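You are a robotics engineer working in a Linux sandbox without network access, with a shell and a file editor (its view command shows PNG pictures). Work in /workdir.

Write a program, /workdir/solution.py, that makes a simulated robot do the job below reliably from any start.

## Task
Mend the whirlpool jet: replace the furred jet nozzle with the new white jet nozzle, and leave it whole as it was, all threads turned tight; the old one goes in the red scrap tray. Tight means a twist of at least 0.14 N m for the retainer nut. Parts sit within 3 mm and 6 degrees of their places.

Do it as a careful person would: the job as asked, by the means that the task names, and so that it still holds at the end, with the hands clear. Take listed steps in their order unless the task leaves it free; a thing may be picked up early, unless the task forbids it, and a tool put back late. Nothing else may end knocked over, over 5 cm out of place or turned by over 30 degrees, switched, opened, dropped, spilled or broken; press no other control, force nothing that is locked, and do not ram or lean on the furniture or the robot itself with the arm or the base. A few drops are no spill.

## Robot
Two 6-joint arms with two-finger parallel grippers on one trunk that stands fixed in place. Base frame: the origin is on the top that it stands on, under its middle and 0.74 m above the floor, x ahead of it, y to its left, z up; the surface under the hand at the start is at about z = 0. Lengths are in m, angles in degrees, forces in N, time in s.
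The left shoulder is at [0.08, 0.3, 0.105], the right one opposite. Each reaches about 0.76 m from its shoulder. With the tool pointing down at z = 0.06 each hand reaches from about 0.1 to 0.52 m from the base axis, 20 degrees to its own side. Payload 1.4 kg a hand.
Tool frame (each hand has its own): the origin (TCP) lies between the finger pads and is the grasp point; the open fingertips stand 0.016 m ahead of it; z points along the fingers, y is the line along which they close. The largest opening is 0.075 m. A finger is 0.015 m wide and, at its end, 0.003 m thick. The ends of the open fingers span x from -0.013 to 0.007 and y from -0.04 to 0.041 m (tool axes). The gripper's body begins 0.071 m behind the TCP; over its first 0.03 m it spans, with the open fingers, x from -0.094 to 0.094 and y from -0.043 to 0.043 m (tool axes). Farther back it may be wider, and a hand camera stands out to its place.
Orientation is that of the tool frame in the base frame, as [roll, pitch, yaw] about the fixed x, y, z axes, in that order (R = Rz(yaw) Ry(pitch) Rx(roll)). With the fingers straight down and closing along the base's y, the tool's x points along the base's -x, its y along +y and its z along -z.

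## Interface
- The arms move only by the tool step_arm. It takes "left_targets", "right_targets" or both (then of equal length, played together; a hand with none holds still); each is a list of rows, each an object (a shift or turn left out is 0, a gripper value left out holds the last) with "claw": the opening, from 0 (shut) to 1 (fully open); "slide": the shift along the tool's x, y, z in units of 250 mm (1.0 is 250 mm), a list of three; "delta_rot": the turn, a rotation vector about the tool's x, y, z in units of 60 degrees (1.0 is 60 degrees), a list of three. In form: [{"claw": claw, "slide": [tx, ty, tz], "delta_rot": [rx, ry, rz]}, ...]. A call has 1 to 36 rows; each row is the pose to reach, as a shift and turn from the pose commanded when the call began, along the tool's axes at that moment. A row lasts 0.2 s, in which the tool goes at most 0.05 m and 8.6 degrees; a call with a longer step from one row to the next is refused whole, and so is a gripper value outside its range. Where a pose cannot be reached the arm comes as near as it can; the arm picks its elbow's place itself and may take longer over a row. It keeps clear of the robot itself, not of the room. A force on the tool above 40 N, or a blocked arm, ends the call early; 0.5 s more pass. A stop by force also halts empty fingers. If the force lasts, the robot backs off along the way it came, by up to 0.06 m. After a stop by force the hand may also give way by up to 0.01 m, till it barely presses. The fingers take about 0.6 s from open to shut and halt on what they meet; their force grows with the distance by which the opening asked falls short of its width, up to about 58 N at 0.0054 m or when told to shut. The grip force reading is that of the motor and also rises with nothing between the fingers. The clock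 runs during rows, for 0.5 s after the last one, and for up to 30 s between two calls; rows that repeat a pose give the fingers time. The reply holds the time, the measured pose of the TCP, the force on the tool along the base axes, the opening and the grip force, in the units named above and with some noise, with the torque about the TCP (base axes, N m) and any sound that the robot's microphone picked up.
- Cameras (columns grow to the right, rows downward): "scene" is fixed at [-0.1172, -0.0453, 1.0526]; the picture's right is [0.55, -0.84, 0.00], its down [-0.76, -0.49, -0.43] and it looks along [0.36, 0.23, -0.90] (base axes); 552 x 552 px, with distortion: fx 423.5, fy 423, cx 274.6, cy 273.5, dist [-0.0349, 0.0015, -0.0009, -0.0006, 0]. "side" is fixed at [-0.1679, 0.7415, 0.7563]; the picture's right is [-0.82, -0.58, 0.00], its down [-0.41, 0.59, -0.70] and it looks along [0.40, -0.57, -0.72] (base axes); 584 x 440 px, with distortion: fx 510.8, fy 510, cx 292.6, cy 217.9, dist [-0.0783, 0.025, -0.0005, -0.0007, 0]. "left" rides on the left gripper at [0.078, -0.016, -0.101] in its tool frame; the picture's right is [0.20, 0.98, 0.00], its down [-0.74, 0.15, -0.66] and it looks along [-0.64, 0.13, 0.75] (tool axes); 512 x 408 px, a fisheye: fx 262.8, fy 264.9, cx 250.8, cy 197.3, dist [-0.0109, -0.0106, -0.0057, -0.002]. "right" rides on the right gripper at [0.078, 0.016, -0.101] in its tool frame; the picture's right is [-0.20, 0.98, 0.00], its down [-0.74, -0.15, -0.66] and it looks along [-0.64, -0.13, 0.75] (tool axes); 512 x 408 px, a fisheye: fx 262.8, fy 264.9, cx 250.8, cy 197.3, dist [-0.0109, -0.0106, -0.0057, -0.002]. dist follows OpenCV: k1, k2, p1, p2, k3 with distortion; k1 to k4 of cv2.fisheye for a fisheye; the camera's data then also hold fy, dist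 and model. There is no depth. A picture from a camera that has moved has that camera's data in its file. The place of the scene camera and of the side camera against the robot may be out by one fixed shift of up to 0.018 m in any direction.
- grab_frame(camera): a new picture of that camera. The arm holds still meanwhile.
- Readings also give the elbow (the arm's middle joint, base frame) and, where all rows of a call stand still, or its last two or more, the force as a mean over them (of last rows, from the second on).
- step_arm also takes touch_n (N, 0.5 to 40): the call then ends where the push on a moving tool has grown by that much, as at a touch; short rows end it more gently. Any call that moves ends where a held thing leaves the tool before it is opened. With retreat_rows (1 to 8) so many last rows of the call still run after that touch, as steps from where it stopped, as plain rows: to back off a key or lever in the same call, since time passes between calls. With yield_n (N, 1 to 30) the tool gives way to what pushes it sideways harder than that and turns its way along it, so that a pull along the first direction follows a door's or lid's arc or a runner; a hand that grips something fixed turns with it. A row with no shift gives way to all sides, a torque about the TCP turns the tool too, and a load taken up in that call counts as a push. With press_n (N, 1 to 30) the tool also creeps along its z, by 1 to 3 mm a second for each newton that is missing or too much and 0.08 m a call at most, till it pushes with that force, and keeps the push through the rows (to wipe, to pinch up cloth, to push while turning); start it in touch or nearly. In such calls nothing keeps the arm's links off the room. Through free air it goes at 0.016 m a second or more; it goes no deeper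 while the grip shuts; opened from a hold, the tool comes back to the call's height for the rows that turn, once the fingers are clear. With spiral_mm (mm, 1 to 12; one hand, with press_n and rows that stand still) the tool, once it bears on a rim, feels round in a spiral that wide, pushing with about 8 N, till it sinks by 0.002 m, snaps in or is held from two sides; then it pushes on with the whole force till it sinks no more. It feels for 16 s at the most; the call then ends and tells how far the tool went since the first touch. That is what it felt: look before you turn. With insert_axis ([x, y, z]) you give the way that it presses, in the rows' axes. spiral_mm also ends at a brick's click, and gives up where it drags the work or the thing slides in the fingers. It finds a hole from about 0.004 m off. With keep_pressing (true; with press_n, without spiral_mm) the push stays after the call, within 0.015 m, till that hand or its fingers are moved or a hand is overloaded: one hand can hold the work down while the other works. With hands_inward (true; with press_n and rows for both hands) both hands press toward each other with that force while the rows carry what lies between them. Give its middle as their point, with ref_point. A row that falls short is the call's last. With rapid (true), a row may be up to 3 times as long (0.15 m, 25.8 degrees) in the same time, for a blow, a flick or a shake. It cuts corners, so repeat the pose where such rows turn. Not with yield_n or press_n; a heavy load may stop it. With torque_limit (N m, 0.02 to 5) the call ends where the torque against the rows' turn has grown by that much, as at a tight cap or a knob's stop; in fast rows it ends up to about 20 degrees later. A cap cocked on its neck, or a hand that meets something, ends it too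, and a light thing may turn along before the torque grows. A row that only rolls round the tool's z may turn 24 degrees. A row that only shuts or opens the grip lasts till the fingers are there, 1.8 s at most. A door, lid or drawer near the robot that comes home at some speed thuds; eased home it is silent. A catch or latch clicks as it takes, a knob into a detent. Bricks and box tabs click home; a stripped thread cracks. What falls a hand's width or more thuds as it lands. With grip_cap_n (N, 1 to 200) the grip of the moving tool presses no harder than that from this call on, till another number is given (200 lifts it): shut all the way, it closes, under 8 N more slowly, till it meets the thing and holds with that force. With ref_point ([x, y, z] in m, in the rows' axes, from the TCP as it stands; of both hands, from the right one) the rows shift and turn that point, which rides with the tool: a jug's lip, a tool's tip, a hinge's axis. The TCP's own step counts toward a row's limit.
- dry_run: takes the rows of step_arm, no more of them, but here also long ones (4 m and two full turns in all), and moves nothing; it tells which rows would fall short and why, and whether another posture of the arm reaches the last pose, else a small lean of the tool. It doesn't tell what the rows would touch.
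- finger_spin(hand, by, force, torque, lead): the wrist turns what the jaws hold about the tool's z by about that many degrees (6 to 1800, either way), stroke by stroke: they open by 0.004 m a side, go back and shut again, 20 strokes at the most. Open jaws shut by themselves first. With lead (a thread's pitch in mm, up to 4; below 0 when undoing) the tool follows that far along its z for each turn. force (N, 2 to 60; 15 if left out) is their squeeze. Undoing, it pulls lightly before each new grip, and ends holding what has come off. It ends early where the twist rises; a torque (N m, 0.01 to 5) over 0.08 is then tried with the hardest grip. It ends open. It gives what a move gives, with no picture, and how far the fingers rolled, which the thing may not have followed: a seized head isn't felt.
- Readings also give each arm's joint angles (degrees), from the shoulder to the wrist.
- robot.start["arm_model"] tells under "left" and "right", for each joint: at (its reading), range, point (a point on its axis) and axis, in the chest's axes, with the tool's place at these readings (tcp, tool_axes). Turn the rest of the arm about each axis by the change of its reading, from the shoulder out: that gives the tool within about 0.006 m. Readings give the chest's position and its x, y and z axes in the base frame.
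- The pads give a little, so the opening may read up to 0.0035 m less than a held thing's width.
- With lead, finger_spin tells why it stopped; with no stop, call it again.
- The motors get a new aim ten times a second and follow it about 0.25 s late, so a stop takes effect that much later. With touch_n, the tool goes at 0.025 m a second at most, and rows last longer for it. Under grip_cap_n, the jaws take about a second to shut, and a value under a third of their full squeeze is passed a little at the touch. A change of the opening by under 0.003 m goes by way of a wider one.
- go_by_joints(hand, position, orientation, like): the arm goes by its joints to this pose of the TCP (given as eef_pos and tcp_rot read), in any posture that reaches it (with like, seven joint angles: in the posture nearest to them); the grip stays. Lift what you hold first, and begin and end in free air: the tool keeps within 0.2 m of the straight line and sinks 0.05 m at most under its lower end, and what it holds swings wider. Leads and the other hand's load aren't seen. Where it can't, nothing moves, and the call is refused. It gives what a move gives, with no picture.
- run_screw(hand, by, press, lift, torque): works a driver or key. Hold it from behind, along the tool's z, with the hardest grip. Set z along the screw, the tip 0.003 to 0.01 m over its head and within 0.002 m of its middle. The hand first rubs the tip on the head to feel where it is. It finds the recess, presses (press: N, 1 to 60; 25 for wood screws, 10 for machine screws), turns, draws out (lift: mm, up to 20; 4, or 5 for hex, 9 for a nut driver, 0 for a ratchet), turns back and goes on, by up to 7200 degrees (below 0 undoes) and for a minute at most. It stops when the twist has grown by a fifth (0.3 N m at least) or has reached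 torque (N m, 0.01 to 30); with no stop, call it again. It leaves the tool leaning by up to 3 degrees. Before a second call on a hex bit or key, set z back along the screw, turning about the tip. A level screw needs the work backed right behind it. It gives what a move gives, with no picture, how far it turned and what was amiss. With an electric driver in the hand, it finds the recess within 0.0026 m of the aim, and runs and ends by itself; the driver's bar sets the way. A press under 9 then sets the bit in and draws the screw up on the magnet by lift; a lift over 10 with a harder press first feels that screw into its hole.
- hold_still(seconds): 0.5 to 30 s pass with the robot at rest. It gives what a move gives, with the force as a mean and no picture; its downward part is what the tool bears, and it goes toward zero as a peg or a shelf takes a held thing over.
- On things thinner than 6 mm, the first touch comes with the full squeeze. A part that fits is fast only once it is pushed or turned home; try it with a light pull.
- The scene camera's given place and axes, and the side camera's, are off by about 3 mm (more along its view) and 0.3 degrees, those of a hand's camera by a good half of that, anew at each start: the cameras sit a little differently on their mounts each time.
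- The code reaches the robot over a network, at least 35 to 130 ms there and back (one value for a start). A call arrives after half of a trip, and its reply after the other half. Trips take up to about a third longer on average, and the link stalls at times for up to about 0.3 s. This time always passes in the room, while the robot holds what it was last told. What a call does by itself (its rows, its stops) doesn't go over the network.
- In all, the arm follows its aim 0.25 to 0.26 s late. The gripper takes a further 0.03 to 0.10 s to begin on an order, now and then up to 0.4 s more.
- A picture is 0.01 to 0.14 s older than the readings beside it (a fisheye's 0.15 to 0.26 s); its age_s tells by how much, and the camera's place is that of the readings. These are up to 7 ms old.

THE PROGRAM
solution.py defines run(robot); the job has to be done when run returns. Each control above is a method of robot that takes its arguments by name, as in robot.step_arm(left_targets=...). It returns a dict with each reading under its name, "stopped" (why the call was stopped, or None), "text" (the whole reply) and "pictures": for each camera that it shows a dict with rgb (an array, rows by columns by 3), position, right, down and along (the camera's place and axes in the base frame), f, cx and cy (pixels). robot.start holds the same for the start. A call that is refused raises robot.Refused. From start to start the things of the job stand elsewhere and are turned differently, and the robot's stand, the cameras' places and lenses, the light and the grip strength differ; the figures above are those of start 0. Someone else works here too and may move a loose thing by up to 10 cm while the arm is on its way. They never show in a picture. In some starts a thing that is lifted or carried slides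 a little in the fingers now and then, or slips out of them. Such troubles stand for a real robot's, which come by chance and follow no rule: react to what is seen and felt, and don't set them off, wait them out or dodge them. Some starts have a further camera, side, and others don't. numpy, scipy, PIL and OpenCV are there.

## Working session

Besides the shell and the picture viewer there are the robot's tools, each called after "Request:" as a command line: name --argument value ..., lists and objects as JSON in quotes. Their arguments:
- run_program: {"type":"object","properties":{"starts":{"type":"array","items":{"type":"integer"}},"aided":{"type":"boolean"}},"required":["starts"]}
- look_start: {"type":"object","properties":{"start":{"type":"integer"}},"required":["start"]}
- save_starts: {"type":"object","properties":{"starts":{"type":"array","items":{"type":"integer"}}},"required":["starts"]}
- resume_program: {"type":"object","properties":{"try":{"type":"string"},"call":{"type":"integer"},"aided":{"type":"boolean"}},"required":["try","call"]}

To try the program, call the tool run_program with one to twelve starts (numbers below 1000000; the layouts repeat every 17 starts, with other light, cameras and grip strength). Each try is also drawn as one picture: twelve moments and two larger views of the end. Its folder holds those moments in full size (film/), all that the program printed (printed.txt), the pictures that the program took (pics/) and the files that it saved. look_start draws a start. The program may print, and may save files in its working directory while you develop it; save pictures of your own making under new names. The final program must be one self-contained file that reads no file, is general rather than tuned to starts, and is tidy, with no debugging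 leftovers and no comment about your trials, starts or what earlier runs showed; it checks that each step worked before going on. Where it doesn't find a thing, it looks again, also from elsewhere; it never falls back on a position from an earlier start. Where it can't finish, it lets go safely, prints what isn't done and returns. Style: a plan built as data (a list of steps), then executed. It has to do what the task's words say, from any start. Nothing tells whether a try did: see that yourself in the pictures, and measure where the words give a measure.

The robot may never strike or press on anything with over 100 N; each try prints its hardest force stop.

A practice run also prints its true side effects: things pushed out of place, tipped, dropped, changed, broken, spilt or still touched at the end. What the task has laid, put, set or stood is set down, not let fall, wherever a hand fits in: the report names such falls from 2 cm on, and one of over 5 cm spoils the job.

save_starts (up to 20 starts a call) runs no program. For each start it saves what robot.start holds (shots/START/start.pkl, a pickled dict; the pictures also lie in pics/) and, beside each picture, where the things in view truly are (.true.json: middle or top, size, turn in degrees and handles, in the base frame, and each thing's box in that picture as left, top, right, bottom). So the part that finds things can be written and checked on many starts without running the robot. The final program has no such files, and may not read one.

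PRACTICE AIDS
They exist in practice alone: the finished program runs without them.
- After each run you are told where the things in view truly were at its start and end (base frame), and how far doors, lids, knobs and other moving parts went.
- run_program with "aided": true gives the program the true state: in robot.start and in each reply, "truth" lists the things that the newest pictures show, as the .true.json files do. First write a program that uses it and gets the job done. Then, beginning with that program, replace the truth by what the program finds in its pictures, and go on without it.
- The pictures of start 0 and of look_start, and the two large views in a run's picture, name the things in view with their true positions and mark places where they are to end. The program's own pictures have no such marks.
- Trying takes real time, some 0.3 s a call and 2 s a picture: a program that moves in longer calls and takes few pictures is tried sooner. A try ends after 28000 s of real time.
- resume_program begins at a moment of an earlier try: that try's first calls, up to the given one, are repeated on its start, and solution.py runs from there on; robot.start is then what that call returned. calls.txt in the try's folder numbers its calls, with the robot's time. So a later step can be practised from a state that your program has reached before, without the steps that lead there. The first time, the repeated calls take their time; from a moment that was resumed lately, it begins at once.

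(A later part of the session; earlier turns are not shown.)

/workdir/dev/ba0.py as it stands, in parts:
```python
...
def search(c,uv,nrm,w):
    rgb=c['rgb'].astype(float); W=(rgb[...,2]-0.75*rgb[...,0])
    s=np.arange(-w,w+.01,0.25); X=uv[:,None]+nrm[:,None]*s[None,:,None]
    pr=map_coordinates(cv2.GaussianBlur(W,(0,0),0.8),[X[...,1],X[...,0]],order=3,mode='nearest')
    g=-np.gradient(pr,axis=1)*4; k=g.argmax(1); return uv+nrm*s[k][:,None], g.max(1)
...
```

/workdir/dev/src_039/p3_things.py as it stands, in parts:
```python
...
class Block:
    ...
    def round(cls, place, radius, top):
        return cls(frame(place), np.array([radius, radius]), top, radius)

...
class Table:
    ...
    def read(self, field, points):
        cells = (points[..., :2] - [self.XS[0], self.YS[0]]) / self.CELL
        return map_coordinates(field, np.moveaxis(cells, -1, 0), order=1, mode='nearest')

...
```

```bash
cd /workdir && sed -n 280,372p runs/039_start80/log.txt | cut -c1-190
```

```text
[360] seat the white nozzle: the white nozzle slipped out of the fingers
[361]   mv t444 n2 <[191.9  -3.3  70.7] z[ 11.7 -33.6] y107> lag [-0.4 -0.3  0.3 -0.5 -0.7  0.3] F [-0.1 -2.1 -0.1] Tz 0.03 w 0.7 
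[363]   mv t447 n10 <[191.7  -0.4 131.7] z[ 11.4 -33. ] y106> lag [-0.2 -1.1 -1.1 -0.3 -0.5  0.6] F [ 0.1  0.1 -4.6] Tz -0.01 w 0.7 
[363] ===== seat the white nozzle
[367]   mv t451 n12 <[199.3 -18.9 130.5] z[-1.3  1.1] y108> lag [ 0.2  0.2 -0.6 -1.1 -0.6  0.7] F [-1.8  7.7 -3.9] Tz -0.08 w 74.9 
[369]   mv t452 n5 <[200.1 -28.5 113.6] z[1.5 0.2] y107> lag [-0.7 -1.9  1.1  0.3 -1.3 -0. ] F [ 2.9 -7.5  2.9] Tz 0.00 w 74.9 
[370]   look S[230 187  61]/-90/0 W[183  28  11]/15/102 N[102 128  11]/-163/0 R[277  40  17]/-105/0 F[255 341  15]/88/102
[370]    fit_part (white nozzle) -> (<[188.4   8.5  13.3] z[-26.6  49.6] y-60>, 0.564)
[370]    fit_part (white nozzle) -> (<[186.9   8.2  14.2] z[-17.6  53.3] y-75>, 0.778)
[370]    fit_part (white nozzle) -> (<[ 232.3 -123.7   18.5] z[14.4 54. ] y-105>, 0.22)
[370]    fit_part (white nozzle) -> (<[190.   10.   14.6] z[-37.4  41.8] y-45>, 0.522)
[370]    fit_part (white nozzle) -> (<[178.1  22.7  14. ] z[ 38.6 -40.6] y135>, 0.448)
[370]    fit_part (white nozzle) -> (<[181.4  44.5  13.7] z[ -1.  -56.1] y90>, 0.351)
[370]    fallen_poses (white nozzle) -> (<[186.9   8.2  14.2] z[-17.6  53.3] y-75>)
[371]    plan_grip (white nozzle) -> (<[186.9   8.2  14.2] z[-17.6  53.3] y108>, <[ 9.8  0.  27.9] z[-56.   0.] y0>)
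[375]   mv t458 n6 <[185.6   9.7 109. ] z[-0.8  1.1] y108> lag [-0.5 -2.   0.9 -1.2 -1.  -0.1] F [ 1.5 -7.9  2.8] Tz 0.06 w 74.9 
[377]   mv t459 n5 <[185.9  10.6  96.2] z[ 0. -0.] y108> lag [-0.3 -0.6  0.4 -0.8  0.3 -0.1] F [ 1.4 -7.   1.8] Tz 0.04 w 74.9 
[378]   look S[230 187  61]/-90/0 W[183  28  11]/15/102 N[102 128  11]/-163/0 R[277  40  17]/-105/0 F[255 341  15]/88/102
[378]    fit_part (white nozzle) -> (<[187.8   9.6  12.6] z[-17.4  53.3] y-75>, 0.762)
[378]    confirm (white nozzle) -> True
[379]    plan_grip (white nozzle) -> (<[187.8   9.6  12.6] z[-17.6  53.3] y108>, <[ 9.8  0.  27.9] z[-56.   0.] y0>)
[382]   mv t462 n6 <[177.9  37.2 100.2] z[ 0.1 -0. ] y108> lag [-0.7 -0.5  1.5 -1.4 -0.6 -0.3] F [ 1.1 -6.3  2.7] Tz 0.02 w 51.0 
[384]   mv t465 n9 <[180.   35.5  41.7] z[ 0.1 -0.7] y109> lag [-0.4  1.3  1.2 -0.9 -0.3 -0.1] F [-1.3  0.4  2.2] Tz 0.04 w 35.6 
[385]   look S[230 187  61]/-90/0 W[183  28  11]/15/102 N[102 128  11]/-163/0 R[277  40  17]/-105/0 F[255 341  15]/88/102
[385]    fit_part (white nozzle) -> (<[185.8  10.6  18.1] z[-17.4  53.3] y-75>, 0.535)
[387]   mv t467 n5 <[177.1  39.   45.7] z[-0.4  0.7] y109> lag [ 0.1  0.5 -0.2 -0.6 -0.5  0.1] F [-0.9  5.4 -1.9] Tz 0.04 w 32.8 
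[389]   mv t469 n8 <[175.8  38.2  22.6] z[-0.2  0.3] y108> lag [-0.1  0.7  1.2 -1.2 -0.5 -0.2] F [0.6 0.5 2.9] Tz 0.00 w 32.8 
[390]   mv t472 n5 <[175.3  38.7  22.2] z[-0.3  0.4] y108> lag [-0.1  0.7  1.1 -1.2 -0.4 -0.2] F [ 0.5 -0.6  3.3] Tz 0.05 w 14.0 
[392]   mv t474 n8 <[176.4  39.9  52.4] z[-0.5  1.1] y108> lag [-0.1 -1.6  0.1 -1.  -0.6  0.2] F [-0.1 -0.  -3.7] Tz 0.06 w 14.0 
[393]   look S[230 187  61]/-90/0 W[184  26  40]/18/98 N[102 128  11]/-163/0 R[277  40  17]/-105/0 F[255 341  15]/88/102
[393]    fit_part (white nozzle) -> (<[186.1   9.2  48.8] z[-17.7  53.4] y109>, 0)
[393]    fit_part (white nozzle) -> (<[185.4  11.3  56.4] z[-16.8  50.8] y109>, 0)
[393]    fit_part (white nozzle) -> (<[188.2   6.   38. ] z[-18.   54.4] y109>, 0)
[393]    fit_part (white nozzle) -> (<[185.2   8.7  56.5] z[-15.5  46.7] y109>, 0)
[393]    fit_part (white nozzle) -> (<[187.7   4.2  31.2] z[-17.7  53.7] y-72>, 0)
[393]    fit_part (white nozzle) -> (<[183.9  15.8  62.4] z[-13.6  41.1] y109>, 0)
[393]    fit_part (white nozzle) -> (<[188.8   3.9  27.9] z[-16.9  51.4] y-72>, 0)
[393]    in_hand <[-30.1   0.    3.9] z[56.   0.2] y-1>
[394]    DRY left hand would fall short: row 2, 3, 4, 5, 6, 7, 8, 9, 10, 11, 12, 13, 14, 15, 16, 17, 18
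[395]    DRY left hand would fall short: row 2, 3, 4, 5, 6, 7, 8, 9, 10, 11, 12, 13, 14, 15, 16, 17, 18
[396]    DRY left hand would fall short: row 2, 3, 4, 5, 6, 7, 8, 9, 10, 11, 12, 13, 14, 15, 16, 17, 18
[400]   mv t479 n6 <[177.4  39.9  85.5] z[-0.3  0.6] y109> lag [-0.1 -0.9 -0.5  0.  -0.6  0.1] F [-0.4  0.9 -3.7] Tz 0.09 w 14.0 
[402]   mv t483 n15 <[154.2  51.5  83.3] z[ 0.3 -0.8] y-179> lag [-0.4 -1.3  1.2 -0.3 -0.6 -0.2] F [ 1.  -6.   1.9] Tz 0.06 w 14.0 
[404]   mv t484 n6 <[151.   56.7  49.5] z[-0.  -0.4] y179> lag [-0.1  0.8  0.7 -0.8 -0.4  0.5] F [-0.7  0.2  2. ] Tz 0.03 w 14.0 
[405]   look S[230 187  61]/-90/0 W[169  58  39]/88/100 N[102 128  11]/-163/0 R[277  40  17]/-105/0 F[255 341  15]/88/102
[405]    fit_part (white nozzle) -> (<[183.9  55.9  46.5] z[-56.    1.3] y178>, 0)
[405]    fit_part (white nozzle) -> (<[181.5  56.   54. ] z[-53.1   1.2] y178>, 0)
[405]    fit_part (white nozzle) -> (<[186.8  56.8  36.8] z[-57.2   1.4] y175>, 0)
[405]    fit_part (white nozzle) -> (<[178.   57.1  56.4] z[-48.6   1.1] y179>, 0)
[405]    fit_part (white nozzle) -> (<[186.8  55.8  38.5] z[-56.7   1.5] y-0>, 0)
[405]    fit_part (white nozzle) -> (<[175.4  56.2  61.5] z[-42.6   0.9] y179>, 0)
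[405]    fit_part (white nozzle) -> (<[186.7  55.7  31.1] z[-54.5   1.5] y-1>, 0)
[405]    in_hand <[-30.1   0.    3.9] z[56.   0.2] y-1>
[407]   mv t487 n8 <[152.9  56.2  23.2] z[-0.2 -0.1] y-180> lag [-0.2  0.5  1.  -1.  -0.4  0.7] F [-0.7  0.6  2.1] Tz -0.07 w 14.0 
[409]   mv t489 n7 <[151.6  55.6  21.2] z[-0.2 -0. ] y180> lag [-0.1  0.8  1.8 -2.2 -0.5  0.1] F [ 0.9 -0.5  6.1] Tz -0.01 w 14.0 
[409]    lower () -> 0.00231
[410]   mv t490 n2 <[152.2  55.9  21.8] z[-0.2  0.1] y180> lag [-0.1 -0.2  0.5 -1.  -0.5  0. ] F [-0.1  1.1  0. ] Tz -0.02 w 14.0 
[411]   mv t492 n3 <[152.2  56.1  21.8] z[-0.2  0.1] y180> lag [-0.1 -0.2  0.5 -1.  -0.5  0.1] F [ 0.   0.6 -1.2] Tz -0.02 w 32.0 
[413]   mv t494 n9 <[152.7  58.4  74.7] z[-0.3  0.6] y-180> lag [ 0.  -1.  -0.1 -1.1 -0.6  0.2] F [-0.2  1.  -3.6] Tz 0.00 w 32.0 
[414]   look S[230 187  61]/-90/0 W[170  57  11]/89/102 N[102 128  11]/-163/0 R[277  40  17]/-105/0 F[255 341  15]/88/102
[414]    fit_part (white nozzle) -> (<[188.2  54.8  14.3] z[-56.1   0.3] y180>, 0.506)
[415]    plan_grip (white nozzle) -> (<[188.2  54.8  14.3] z[-56.    0.1] y180>, <[ 9.8  0.  27.9] z[-56.   0.] y0>)
[419]   mv t497 n5 <[153.5  56.5  99.1] z[-0.   0.1] y180> lag [-0.3 -0.9 -0.  -0.2 -0.6  0.1] F [-0.1  1.8 -3.8] Tz -0.01 w 75.0 
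[421]   mv t499 n7 <[189.1  51.3  96.8] z[ 0.4 -0.9] y170> lag [-0.7  0.6 -0.3 -0.5 -0.4  0.2] F [-3.7  5.4 -3.2] Tz -0.02 w 75.0 
[422]   look S[230 187  61]/-90/0 W[170  57  11]/89/102 N[102 128  11]/-163/0 R[277  40  17]/-105/0 F[255 341  15]/88/102
[422]    fit_part (white nozzle) -> (<[187.6  55.7  14.4] z[-56.    0.3] y180>, 0.741)
[422]    confirm (white nozzle) -> True
[423]    plan_grip (white nozzle) -> (<[187.6  55.7  14.4] z[-56.    0.1] y180>, <[ 9.8  0.  27.9] z[-56.   0.] y0>)
[426]   mv t502 n7 <[157.6  53.1  96.3] z[-0.3  0.3] y-178> lag [-0.1 -1.6  1.7 -0.4 -0.4 -1.3] F [ 2.8 -5.3  1.9] Tz 0.05 w 48.0 
[428]   mv t505 n8 <[158.6  55.6  39.1] z[-0.2 -0.2] y179> lag [-0.4  0.4  1.3 -0.9 -0.4  0.7] F [-0.6 -1.   2.2] Tz 0.07 w 32.8 
[429]   look S[230 187  61]/-90/0 W[170  57  11]/89/102 N[102 128  11]/-163/0 R[277  40  17]/-105/0 F[255 341  15]/88/102
[429]    fit_part (white nozzle) -> (<[185.8  54.9  16.8] z[-56.1   0.3] y180>, 0.577)
[431]   mv t507 n5 <[156.1  54.8  42.2] z[-0.   0.1] y-180> lag [-0.2 -1.  -0.6 -0.2 -0.7  0.2] F [ 1.3  1.  -4. ] Tz -0.06 w 32.2 
[433]   mv t509 n8 <[156.8  54.1  20.8] z[-0.  -0.3] y-180> lag [-0.4  0.7  1.2 -1.  -0.3 -0.1] F [-0.6 -1.2  2.7] Tz 0.06 w 32.2 
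[434]   mv t512 n5 <[156.8  54.2  20.5] z[-0.1 -0.3] y-179> lag [-0.3  0.6  1.1 -1.  -0.3 -0.1] F [-0.7 -1.   2.7] Tz 0.01 w 21.9 
[435]   mv t513 n3 <[156.9  54.5  20.4] z[-0.1 -0.2] y-179> lag [-0.3  0.6  1.2 -1.  -0.3 -0.1] F [-0.7 -0.7  2.7] Tz 0.02 w 31.7 
[435] seat the white nozzle: the fingers did not close on the white nozzle
[436]   mv t514 n2 <[157.   54.5  20.8] z[-0.  -0.2] y-179> lag [-0.3 -0.2  0.4 -0.8 -0.6 -0.1] F [-0.4 -0.6 -0.7] Tz 0.00 w 31.7 
[438]   mv t518 n14 <[157.1  54.  134.8] z[-0.4  0.5] y-179> lag [-0.2 -0.2  0.2 -0.9 -0.4  0. ] F [-0.8  5.1 -3.8] Tz -0.07 w 31.7 
[438] ===== seat the white nozzle
[439]    DRY left hand would fall short: row 10, 11, 12, 13, 14, 15, 16, 17, 18, 19, 20, 21, 22 (row 10
[440]    DRY left hand would fall short: row 10, 11, 12, 13, 14, 15, 16, 17, 18, 19, 20, 21, 22 (row 10
[441]    DRY left hand would fall short: row 10, 11, 12, 13, 14, 15, 16 (row 10: the arm would meet the
[442]    plan_grip (white nozzle) -> (<[185.8  54.9  16.8] z[-56.    0.1] y180>, <[ 9.8  0.  27.9] z[-56.   0.] y0>)
[446]   mv t521 n7 <[185.7  55.6 132.4] z[-0.4  0.2] y170> lag [-0.3  0.1 -0.8 -1.1 -0.3  0.4] F [-3.7  5.4 -3.7] Tz -0.10 w 75.0 
[448]   mv t523 n6 <[185.3  54.7  96.1] z[-0.3 -0.1] y172> lag [-0.2 -0.3  0.7 -0.7 -0.4 -0.3] F [ 0.5 -3.   2.6] Tz -0.06 w 75.0 
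[449]   look S[230 187  61]/-90/0 W[170  63  11]/88/102 N[102 128  11]/-163/0 R[277  40  17]/-105/0 F[255 341  15]/88/102
[449]    fit_part (white nozzle) -> (<[185.7  62.9  17.1] z[-56.   -0.4] y180>, 0.64)
[449]    confirm (white nozzle) -> True
[450]    DRY left hand would fall short: row 10, 11, 12, 13, 14, 15, 16, 17, 18, 19, 20, 21, 22 (row 10
[451]    DRY left hand would fall short: row 10, 11, 12, 13, 14, 15, 16, 17, 18, 19, 20, 21, 22 (row 10
[452]    DRY left hand would fall short: row 10, 11, 12, 13, 14, 15, 16 (row 10: the arm would meet the
[453]    plan_grip (white nozzle) -> (<[185.7  62.9  17.1] z[-56.    0.1] y180>, <[ 9.8  0.  27.9] z[-56.   0.] y0>)
```

```bash
cd /workdir && grep -h "see_fitted (furred" runs/03[3-9]_*/log.txt | sed 's/.*-> //' | tr '\n' ' '; echo; echo; grep -h "see_fitted (white" runs/03[6-9]_*/log.txt | sed 's/.*-> //' | tr '\n' ' '; echo; cat dev/x_tilt.py; cat dev/ed.py
```

```text
(0.0947, 0.991, 1.15) (-3.11, 0.539, 0.29) (-3.11, 0.539, 0.29) (0.231, 0.246, 0.211) (-0.116, 0.438, 0.411) (-1.35, 0.0867, 0.694) (0.272, 0.202, 0.556) (1.4, 0.334, 0.48) (-0.446, 0.104, 0.365) (0.532, 0.282, 0.312) (-0.881, 0.0537, 0.667) (-1.47, 0.313, 0.299) (0.102, 0.296, 0.252) (0.483, 0.139, 0.333) (-0.807, 0.072, 0.581) (-1.97, 0.155, 0.458) (-0.671, 0.326, 0.2) (1.86, 0.742, 1.1) (-0.285, 0.327, 0.29) (-0.11, 0.276, 0.993) (-0.016, 0.0803, 0.595) (-0.164, 0.305, 0.496) (-1.23, 0.0789, 0.674) (-0.0107, 0.202, 0.374) (-0.285, 0.0499, 0.755) (-0.627, 0.105, 0.621) (0.999, 0.686, 0.817) (-0.748, 0.0492, 0.193) (-0.139, 0.109, 0.591) (-1.46, 0.307, 0.331) (-0.459, 0.5, 0.288) None (2.24, 0.883, 0.845) None None None None 

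(-0.531, 0.222, 0.0548) (2.11, 0.259, 0.322) (3.4, 0.185, 0.305) (1.27, 0.514, 0.609) (0.53, 0.0121, 0.825) None None None None None None None None (3.25, 0.161, 0.911) None None (2.93, 0.0911, 0.932) None None (3.32, 0.42, 1.31) (-0.273, 0.995, 0.118) (-0.985, 0.06, 0.118) (1.92, 0.279, 0.0729) (2.08, 0.683, 0.325) (1.65, 0.162, 0.219) (-0.85, 0.102, 0.557) (-1.04, 0.147, 0.649) (-0.261, 0.141, 0.676) (1.18, 0.267, 0.959) (1.07, 0.0954, 0.432) (0.371, 0.65, 0.113) (0.807, 0.564, 0.364) (0.318, 0.187, 0.181) (0.605, 0.479, 0.477) (0.84, 0.2, 0.557) (0.89, 0.223, 0.152) (1.85, 0.425, 0.676) (2.08, 0.188, 0.22) (1.68, 0.652, 0.349) (0.0418, 0.605, 0.938) (0.461, 0.176, 0.11) (0.505, 0.204, 0.63) (-0.307, 0.331, 0.5) (0.248, 0.00926, 0.716) (0.94, 0.0285, 0.401) (0.434, 0.355, 0.924) (0.593, 0.0885, 0.535) (-0.184, 0.0257, 0.433) (-0.549, 0.00599, 0.297) (0.453, 0.396, 0.475) (-1.16, 0.451, 0.168) (-0.494, 0.0503, 0.398) (-0.948, 0.178, 0.293) (-0.13, 0.581, 0.451) (-1.07, 0.551, 0.279) (-0.849, 0.869, 1.55) (-0.722, 0.687, 0.255) (0.966, 0.0358, 0.234) (0.274, 0.0325, 0.653) (0.264, 0.132, 0.357) (0.365, 0.133, 0.192) (-0.161, 0.0773, 0.435) (-1.15, 0.131, 0.318) (-0.194, 0.886, 0.575) (0.366, 1.07, 0.241) (1.06, 0.551, 0.147) (0.681, 0.575, 0.21) 

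def _rubA(self, goal, above):
    for n,radius in enumerate(np.arange(1.5, 5) * MM):
        path = [shifted(goal, point) for point in circle(radius, above - 3.5 * MM, 12)[0]]
        self.expect(self.arm.through(path, free=False))
        if self.arm.pose[2, 3] - goal[2, 3] < above - 2 * MM:
            return n+1
    return 0
def _rubB(self, goal, above, press=3.5, r0=1.0):
    for loop in range(8):
        radius = (r0 + 0.15 * loop) * MM
        points = np.roll(circle(radius, above - press * MM, 12)[0], -1, 0) - radius * X
        self.expect(self.arm.through([shifted(goal, turn(135 * loop * Z) @ point) for point in points], free=False))
        if self.arm.pose[2, 3] - goal[2, 3] < above - 2 * MM:
            return loop+1
    return 0
_ins=Job.insert
def _insert(self, part, yaw, entry, depth, slack):
    if len(REC.calls)<263 : return _ins(self, part, yaw, entry, depth, slack)
    self.bring(part, yaw)
    rng=np.random.default_rng(1)
    for k in range(8):
        off=turn(rng.uniform(0,360)*Z)@X*rng.uniform(0.3,1.5)*MM
        for name,f in (('A',_rubA),('B',_rubB),('C',lambda s,g,a:_rubB(s,g,a,5.5,1.0))):
            self.line_up(entry + 3 * MM, yaw)
            goal=self.on_jet(depth, yaw) @ inverse(self.in_hand)
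            d=turn(rng.uniform(0,360)*Z)@X*2.8*MM
            top=(entry-depth) if part==RING else (BOSS_HEIGHT-depth)
            self.expect(self.arm.line(shifted(goal,d+(entry-depth+2*MM)*Z),3*MM))
            above=self.lower(shifted(goal,d+(top-3*MM)*Z),3*MM)+top-3*MM
            if above<top-2*MM: print('XP',part.name,name,'in at once %.1f'%((above-top)*1000)); continue
            print('XP',part.name,name,'off',off[:2]*1000,'above %.1f'%((above-top)*1000),'loops',f(self,shifted(goal,off),above))
            if len(REC.calls)>=len(REC.past): return _after(self)
    raise RuntimeError('done')
Job.insert=_insert

def _tw():
    return [(np.round(np.array(t['centre'])*1000),t['tilt']) for t in REC.calls[-1][2]['truth'] if t['name']=='white jet nozzle']
def _lean(self,view,part):
    fits=[]
    for tilt in (20,40,60):
        for b in range(0,360,20):
            pivot=self.on_jet(part.seat+part.ball[1],b)@frame(np.zeros(3),turn(tilt*Y))@frame(-part.ball[1]*Z)
            pose,share=view.fit(part.outline,pivot,np.array([1,1,1,4,4,1.]))
            fits.append((round(share,2),tilt,b,round(angle_between(pose[:3,2],Z)),round(heading(pose[:3,2]))))
    print('XP lean',sorted(fits)[::-1][:5])
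def _pinch(self,part,yaw):
    arm=self.arm
    arm.opening=66*MM
    self.travel(self.on_jet(part.seat+part.height-part.grasp+14*MM,yaw)@grip_pose(part))
    view=self.look(); self.see_jet(view); _lean(self,view,part)
    self.expect(arm.line(self.on_jet(part.seat-9*MM,yaw)@grip_pose(part),6*MM))
    for opening,low in ((56,-7),(48,-4),(40,-1),(30,0)):
        arm.opening=opening*MM
        self.expect(arm.line(self.on_jet(part.seat+low*MM,yaw)@grip_pose(part),6*MM,free=False,grip_cap_n=10))
        print('XP  ',opening,_tw())
    arm.set_fingers(0.0,5,grip_cap_n=10); print('XP shut',arm.width,_tw())
    arm.set_fingers(50*MM); self.rise(25*MM); print('XP pinch',yaw,_tw())
def _after(self):
    self.back_off(); self.put_aside(NUT)
    self.travel(self.on_jet(0.07)@grip_pose(WHITE))
    print('XP sits',self.sits(WHITE),_tw())
    for yaw in (45,-45,90,0):
        _pinch(self,WHITE,yaw)
    print('XP sits',self.sits(WHITE),_tw())
    raise RuntimeError('done')
def edit(p,pairs):
    p='/workdir/'+p; s=open(p).read()
    for a,b in pairs:
        if isinstance(a,tuple):
            i=s.index(a[0]); j=s.index(a[1],i) if a[1] else len(s); s=s[:i]+b+s[j:]
        else:
            assert s.count(a)==1,(p,a,s.count(a)); s=s.replace(a,b)
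    open(p,'w').write(s)
```

```bash
cd /workdir && python3 - <<'E'
import re,glob
for part in ['retainer nut','trim ring','white nozzle']:
    print('##',part)
    for f in sorted(glob.glob('runs/03[5-9]_*/log.txt')):
        L=open(f).read().split('\n'); cur=[]; out=[]
        for l in L:
            if 'see_fitted (%s'%part in l: cur.append(l.split('-> ')[1])
            elif ' sits (%s'%part in l:
                n=1
                out.append((l.split('-> ')[1][0], cur[-3:] if l.endswith('False') else cur[-1:], len(cur))); cur=[]
            elif '=====' in l or ' mv ' in l and 'w 4' in l and 0: cur=[]
        s=' '.join('%s%d:%s'%(a,n,','.join(x.split(',')[0].strip('(') for x in c)) for a,c,n in out)
        if s: print(f[5:8]+f[14:16],s,end=' | ')
    print()
E
```

```text
## retainer nut
03660 T2:1.21 | 03661 T1:1.17 | 03662 T1:1.01 | 03663 T1:0.675 | 03665 T1:1.1 | 03666 T1:1.15 | 03667 T1:0.428 | 03762 T1:0.474 | 03764 T1:0.476 | 03769 T1:1.22 | 03772 T1:0.775 | 03773 T1:0.0726 | 03774 T1:0.222 | 03775 T1:0.767 | 03868 T1:0.693 | 03876 T1:0.319 | 03877 T1:0.613 | 03878 T1:1.07 | 03879 T1:0.16 | 03881 T1:-0.0758 | 03882 T1:1.25 | 03985 T1:0.373 | 03986 T1:1.51 | 03989 T1:1.04 | 03990 T1:0.14 | 
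## trim ring
03660 T1:-0.505 | 03661 T1:-0.773 | 03662 T1:-0.594 | 03663 T1:-0.484 | 03665 T1:-0.422 | 03666 T1:-0.488 | 03667 T1:-0.47 | 03762 T1:-0.688 | 03764 T1:-1.2 | 03769 T1:-0.339 | 03772 T1:-0.814 | 03773 T1:-0.991 | 03774 T1:-0.906 | 03775 T1:-0.647 | 03868 T1:-0.717 | 03876 T1:-0.52 | 03877 T1:-0.558 | 03878 T1:-0.265 | 03879 T1:-0.454 | 03881 T1:-0.996 | 03882 T1:-0.533 | 03985 T1:-0.718 | 03986 T1:-0.714 | 03989 T1:-0.37 | 03990 T1:-0.867 | 
## white nozzle
03557 T1:1.42 F3:None,None,None T1:0.0792 | 03660 T1:-0.531 | 03661 T3:1.27 | 03662 T1:0.53 F3:None,None,None F3:None,None,None F3:None,None,3.25 F3:None,None,2.93 F3:None,None,3.32 | 03663 T1:-0.273 | 03665 T1:-0.985 | 03666 T3:1.65 | 03667 T1:-0.85 | 03762 T1:-1.04 T1:-0.261 | 03764 T1:1.18 T1:1.07 | 03769 T1:0.371 T1:0.807 | 03772 T1:0.318 T1:0.605 | 03773 T1:0.84 T1:0.89 | 03774 T3:1.68 T1:0.0418 | 03775 T1:0.461 T1:0.505 | 03868 T1:-0.307 T1:0.248 T1:0.94 T1:0.434 | 03876 T1:0.593 T1:-0.184 T1:-0.549 | 03877 T1:0.453 T1:-1.16 | 03878 T1:-0.494 T1:-0.948 | 03879 T1:-0.13 T1:-1.07 | 03881 T1:-0.849 T1:-0.722 | 03882 T1:0.966 T1:0.274 | 03985 T1:0.264 T1:0.365 | 03986 T1:-0.161 T1:-1.15 | 03989 T1:-0.194 T1:0.366 | 03990 T1:1.06 T1:0.681 | 
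```

```bash
cd /workdir && grep -nE "look |see_fitted \(white|sits|fit_part \(white|^\[[0-9]+\] [a-z]" runs/036_start62/log.txt | awk -F'[][]' '$2>330' | sed 's/ N\[.*//; s/S\[[^W]*//' | head -60 | cut -c1-150; grep -B4 "see_fitted (white" runs/036_start61/log.txt runs/036_start66/log.txt runs/037_start74/log.txt -h | grep -E "fit_part|see_fitted" | cut -c1-120
```

```text
260:[335]   look W[281 337  83]/162/0
265:[342]   look W[278 345  81]/176/61
272:[352]   look W[278 345  81]/176/61
282:[363]   look W[278 345  81]/176/61
288:[372]   look W[278 345  81]/176/61
296:[381]   look W[278 345  81]/176/61
303:[391]   look W[278 345  81]/176/61
308:[398]   look W[278 345  81]/176/61
313:[401]   look W[278 345  81]/176/61
318:[404]   look W[278 344  80]/176/63
323:[407]   look W[278 344  80]/176/63
328:[410]   look W[278 344  80]/174/62
333:[413]   look W[278 345  83]/-163/91
338:[416]   look W[278 345  84]/-161/93
345:[421]   look W[278 344  80]/172/65
350:[424]   look W[278 345  84]/-161/94
355:[427]   look W[278 345  84]/-159/97
360:[430]   look W[278 344  81]/176/72
365:[433]   look W[278 345  83]/-164/92
370:[436]   look W[278 345  84]/-162/94
384:[453]   look W[278 349  83]/-177/81
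389:[456]   look W[278 350  83]/-166/92
394:[459]   look W[278 350  83]/-162/96
399:[462]   look W[278 349  83]/-176/83
404:[465]   look W[278 351  84]/-159/100
409:[468]   look W[277 355  84]/-135/130
414:[471]   look W[278 348  82]/175/72
419:[474]   look W[278 347  84]/-163/94
424:[477]   look W[279 347  84]/-161/96
431:[482]   look W[280 346  82]/180/76
436:[485]   look W[279 348  84]/-161/97
441:[488]   look W[279 348  84]/-159/100
446:[491]   look W[280 345  81]/173/71
451:[494]   look W[279 345  84]/-165/95
456:[497]   look W[279 347  85]/-154/107
461:[500]   look W[278 349  83]/-173/87
466:[503]   look W[278 351  84]/-160/100
471:[506]   look W[278 351  84]/-154/106
482:[521]   look W[269 369  74]/-149/180
493:[534]   look W[269 369  74]/-149/180
499:[544]   look W[269 369  74]/-149/180
501:[544]    fit_part (white nozzle) -> (<[280.8 336.   67. ] z[-0.6 -1.2] y10>, 0.313)
502:[544]    see_fitted (white nozzle) -> None
505:[550]   look W[269 369  74]/-149/180
507:[550]    fit_part (white nozzle) -> (<[280.3 334.3  67.7] z[-0.1  0.1] y10>, 0.347)
508:[550]    see_fitted (white nozzle) -> None
511:[556]   look W[269 369  74]/-149/180
513:[556]    fit_part (white nozzle) -> (<[280.1 337.9  64.7] z[-0.  -0.5] y10>, 0.319)
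514:[556]    see_fitted (white nozzle) -> None
515:[556]    sits (white nozzle) -> False
518:[562]   look W[269 369  74]/-149/180
528:[577]   look W[277 367  74]/-148/180
530:[577]    fit_part (white nozzle) -> (<[279.2 335.4  69.1] z[ 0.3 -0.2] y10>, 0.393)
531:[577]    see_fitted (white nozzle) -> None
533:[581]   look W[277 367  74]/-148/180
535:[581]    fit_part (white nozzle) -> (<[279.6 335.2  68.8] z[0.1 0.4] y10>, 0.291)
536:[581]    see_fitted (white nozzle) -> None
540:[589]   look W[277 367  74]/-148/180
542:[589]    fit_part (white nozzle) -> (<[280.  335.5  67.8] z[ 0.3 -0.4] y10>, 0.362)
543:[589]    see_fitted (white nozzle) -> None
[292]    fit_part (white nozzle) -> (<[284.5 133.9  61.5] z[-0.1  0.2] y-38>, 0.579)
[292]    see_fitted (white nozzle) -> (2.11, 0.259, 0.322)
[300]    fit_part (white nozzle) -> (<[283.4 131.8  62. ] z[0.1 0.7] y-39>, 0.564)
[300]    see_fitted (white nozzle) -> (3.4, 0.185, 0.305)
[308]    fit_part (white nozzle) -> (<[283.8 136.1  61.6] z[-0.1  0.8] y-38>, 0.598)
[308]    see_fitted (white nozzle) -> (1.27, 0.514, 0.609)
[271]    fit_part (white nozzle) -> (<[285.3 132.8  61.6] z[ 0.1 -0. ] y-35>, 0.646)
[271]    see_fitted (white nozzle) -> (1.92, 0.279, 0.0729)
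[279]    fit_part (white nozzle) -> (<[283.8 130.2  61.9] z[-0.1  0.1] y-35>, 0.542)
[279]    see_fitted (white nozzle) -> (2.08, 0.683, 0.325)
[287]    fit_part (white nozzle) -> (<[285.1 134.5  62.5] z[0.  0.2] y-35>, 0.603)
[287]    see_fitted (white nozzle) -> (1.65, 0.162, 0.219)
[312]    fit_part (white nozzle) -> (<[282.2 336.5  62. ] z[0.  0.8] y11>, 0.617)
[312]    see_fitted (white nozzle) -> (1.85, 0.425, 0.676)
[320]    fit_part (white nozzle) -> (<[283.  334.5  61.5] z[0.1 0.2] y11>, 0.56)
[320]    see_fitted (white nozzle) -> (2.08, 0.188, 0.22)
[328]    fit_part (white nozzle) -> (<[282.1 337.2  60.8] z[-0.4  0.2] y11>, 0.58)
[328]    see_fitted (white nozzle) -> (1.68, 0.652, 0.349)
[331]    fit_part (white nozzle) -> (<[281.5 334.7  63.9] z[0.2 0.8] y11>, 0.466)
[331]    see_fitted (white nozzle) -> (0.0418, 0.605, 0.938)
```

```bash
cd /workdir && python3 - <<'E'
import re,glob,numpy as np
for part,key in [('white nozzle','W'),('furred nozzle','F'),('retainer nut','N'),('trim ring','R')]:
    ok,bad=[],[]
    for f in sorted(glob.glob('runs/03[3-9]_*/log.txt')):
        L=open(f).read().split('\n'); tr=None
        for i,l in enumerate(L):
            if '   look ' in l:
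                m=re.search(key+r'\[ *(-?\d+) +(-?\d+) +(-?\d+)\]/(-?\d+)/(\d+)',l); tr=m and (int(m[3]),int(m[5]))
            if 'see_fitted (%s'%part in l:
                sh=float(L[i-1].rsplit(',',1)[1].strip(' )'))
                (ok if tr and tr[1]<10 and tr[0]>70 else bad).append(sh)
    print(part,'upright',np.sort(ok)[:14].round(2),len(ok),'other',np.sort(bad)[::-1][:12].round(2))
E
```

```text
white nozzle upright [0.47 0.47 0.48 0.5  0.51 0.53 0.53 0.53 0.54 0.54 0.54 0.54 0.54 0.54] 56 other [0.43 0.41 0.4  0.39 0.36 0.36 0.35 0.34 0.33 0.32 0.32 0.32]
furred nozzle upright [0.43 0.47 0.49 0.51 0.52 0.52 0.52 0.52 0.53 0.54 0.54 0.55 0.55 0.55] 31 other [0.42 0.38 0.38 0.34 0.31 0.29]
retainer nut upright [0.55 0.57 0.61 0.61 0.62 0.63 0.63 0.63 0.63 0.65 0.66 0.67 0.67 0.67] 63 other []
trim ring upright [0.57 0.62 0.62 0.64 0.65 0.66 0.66 0.69 0.7  0.7  0.7  0.7  0.71 0.72] 58 other []
```

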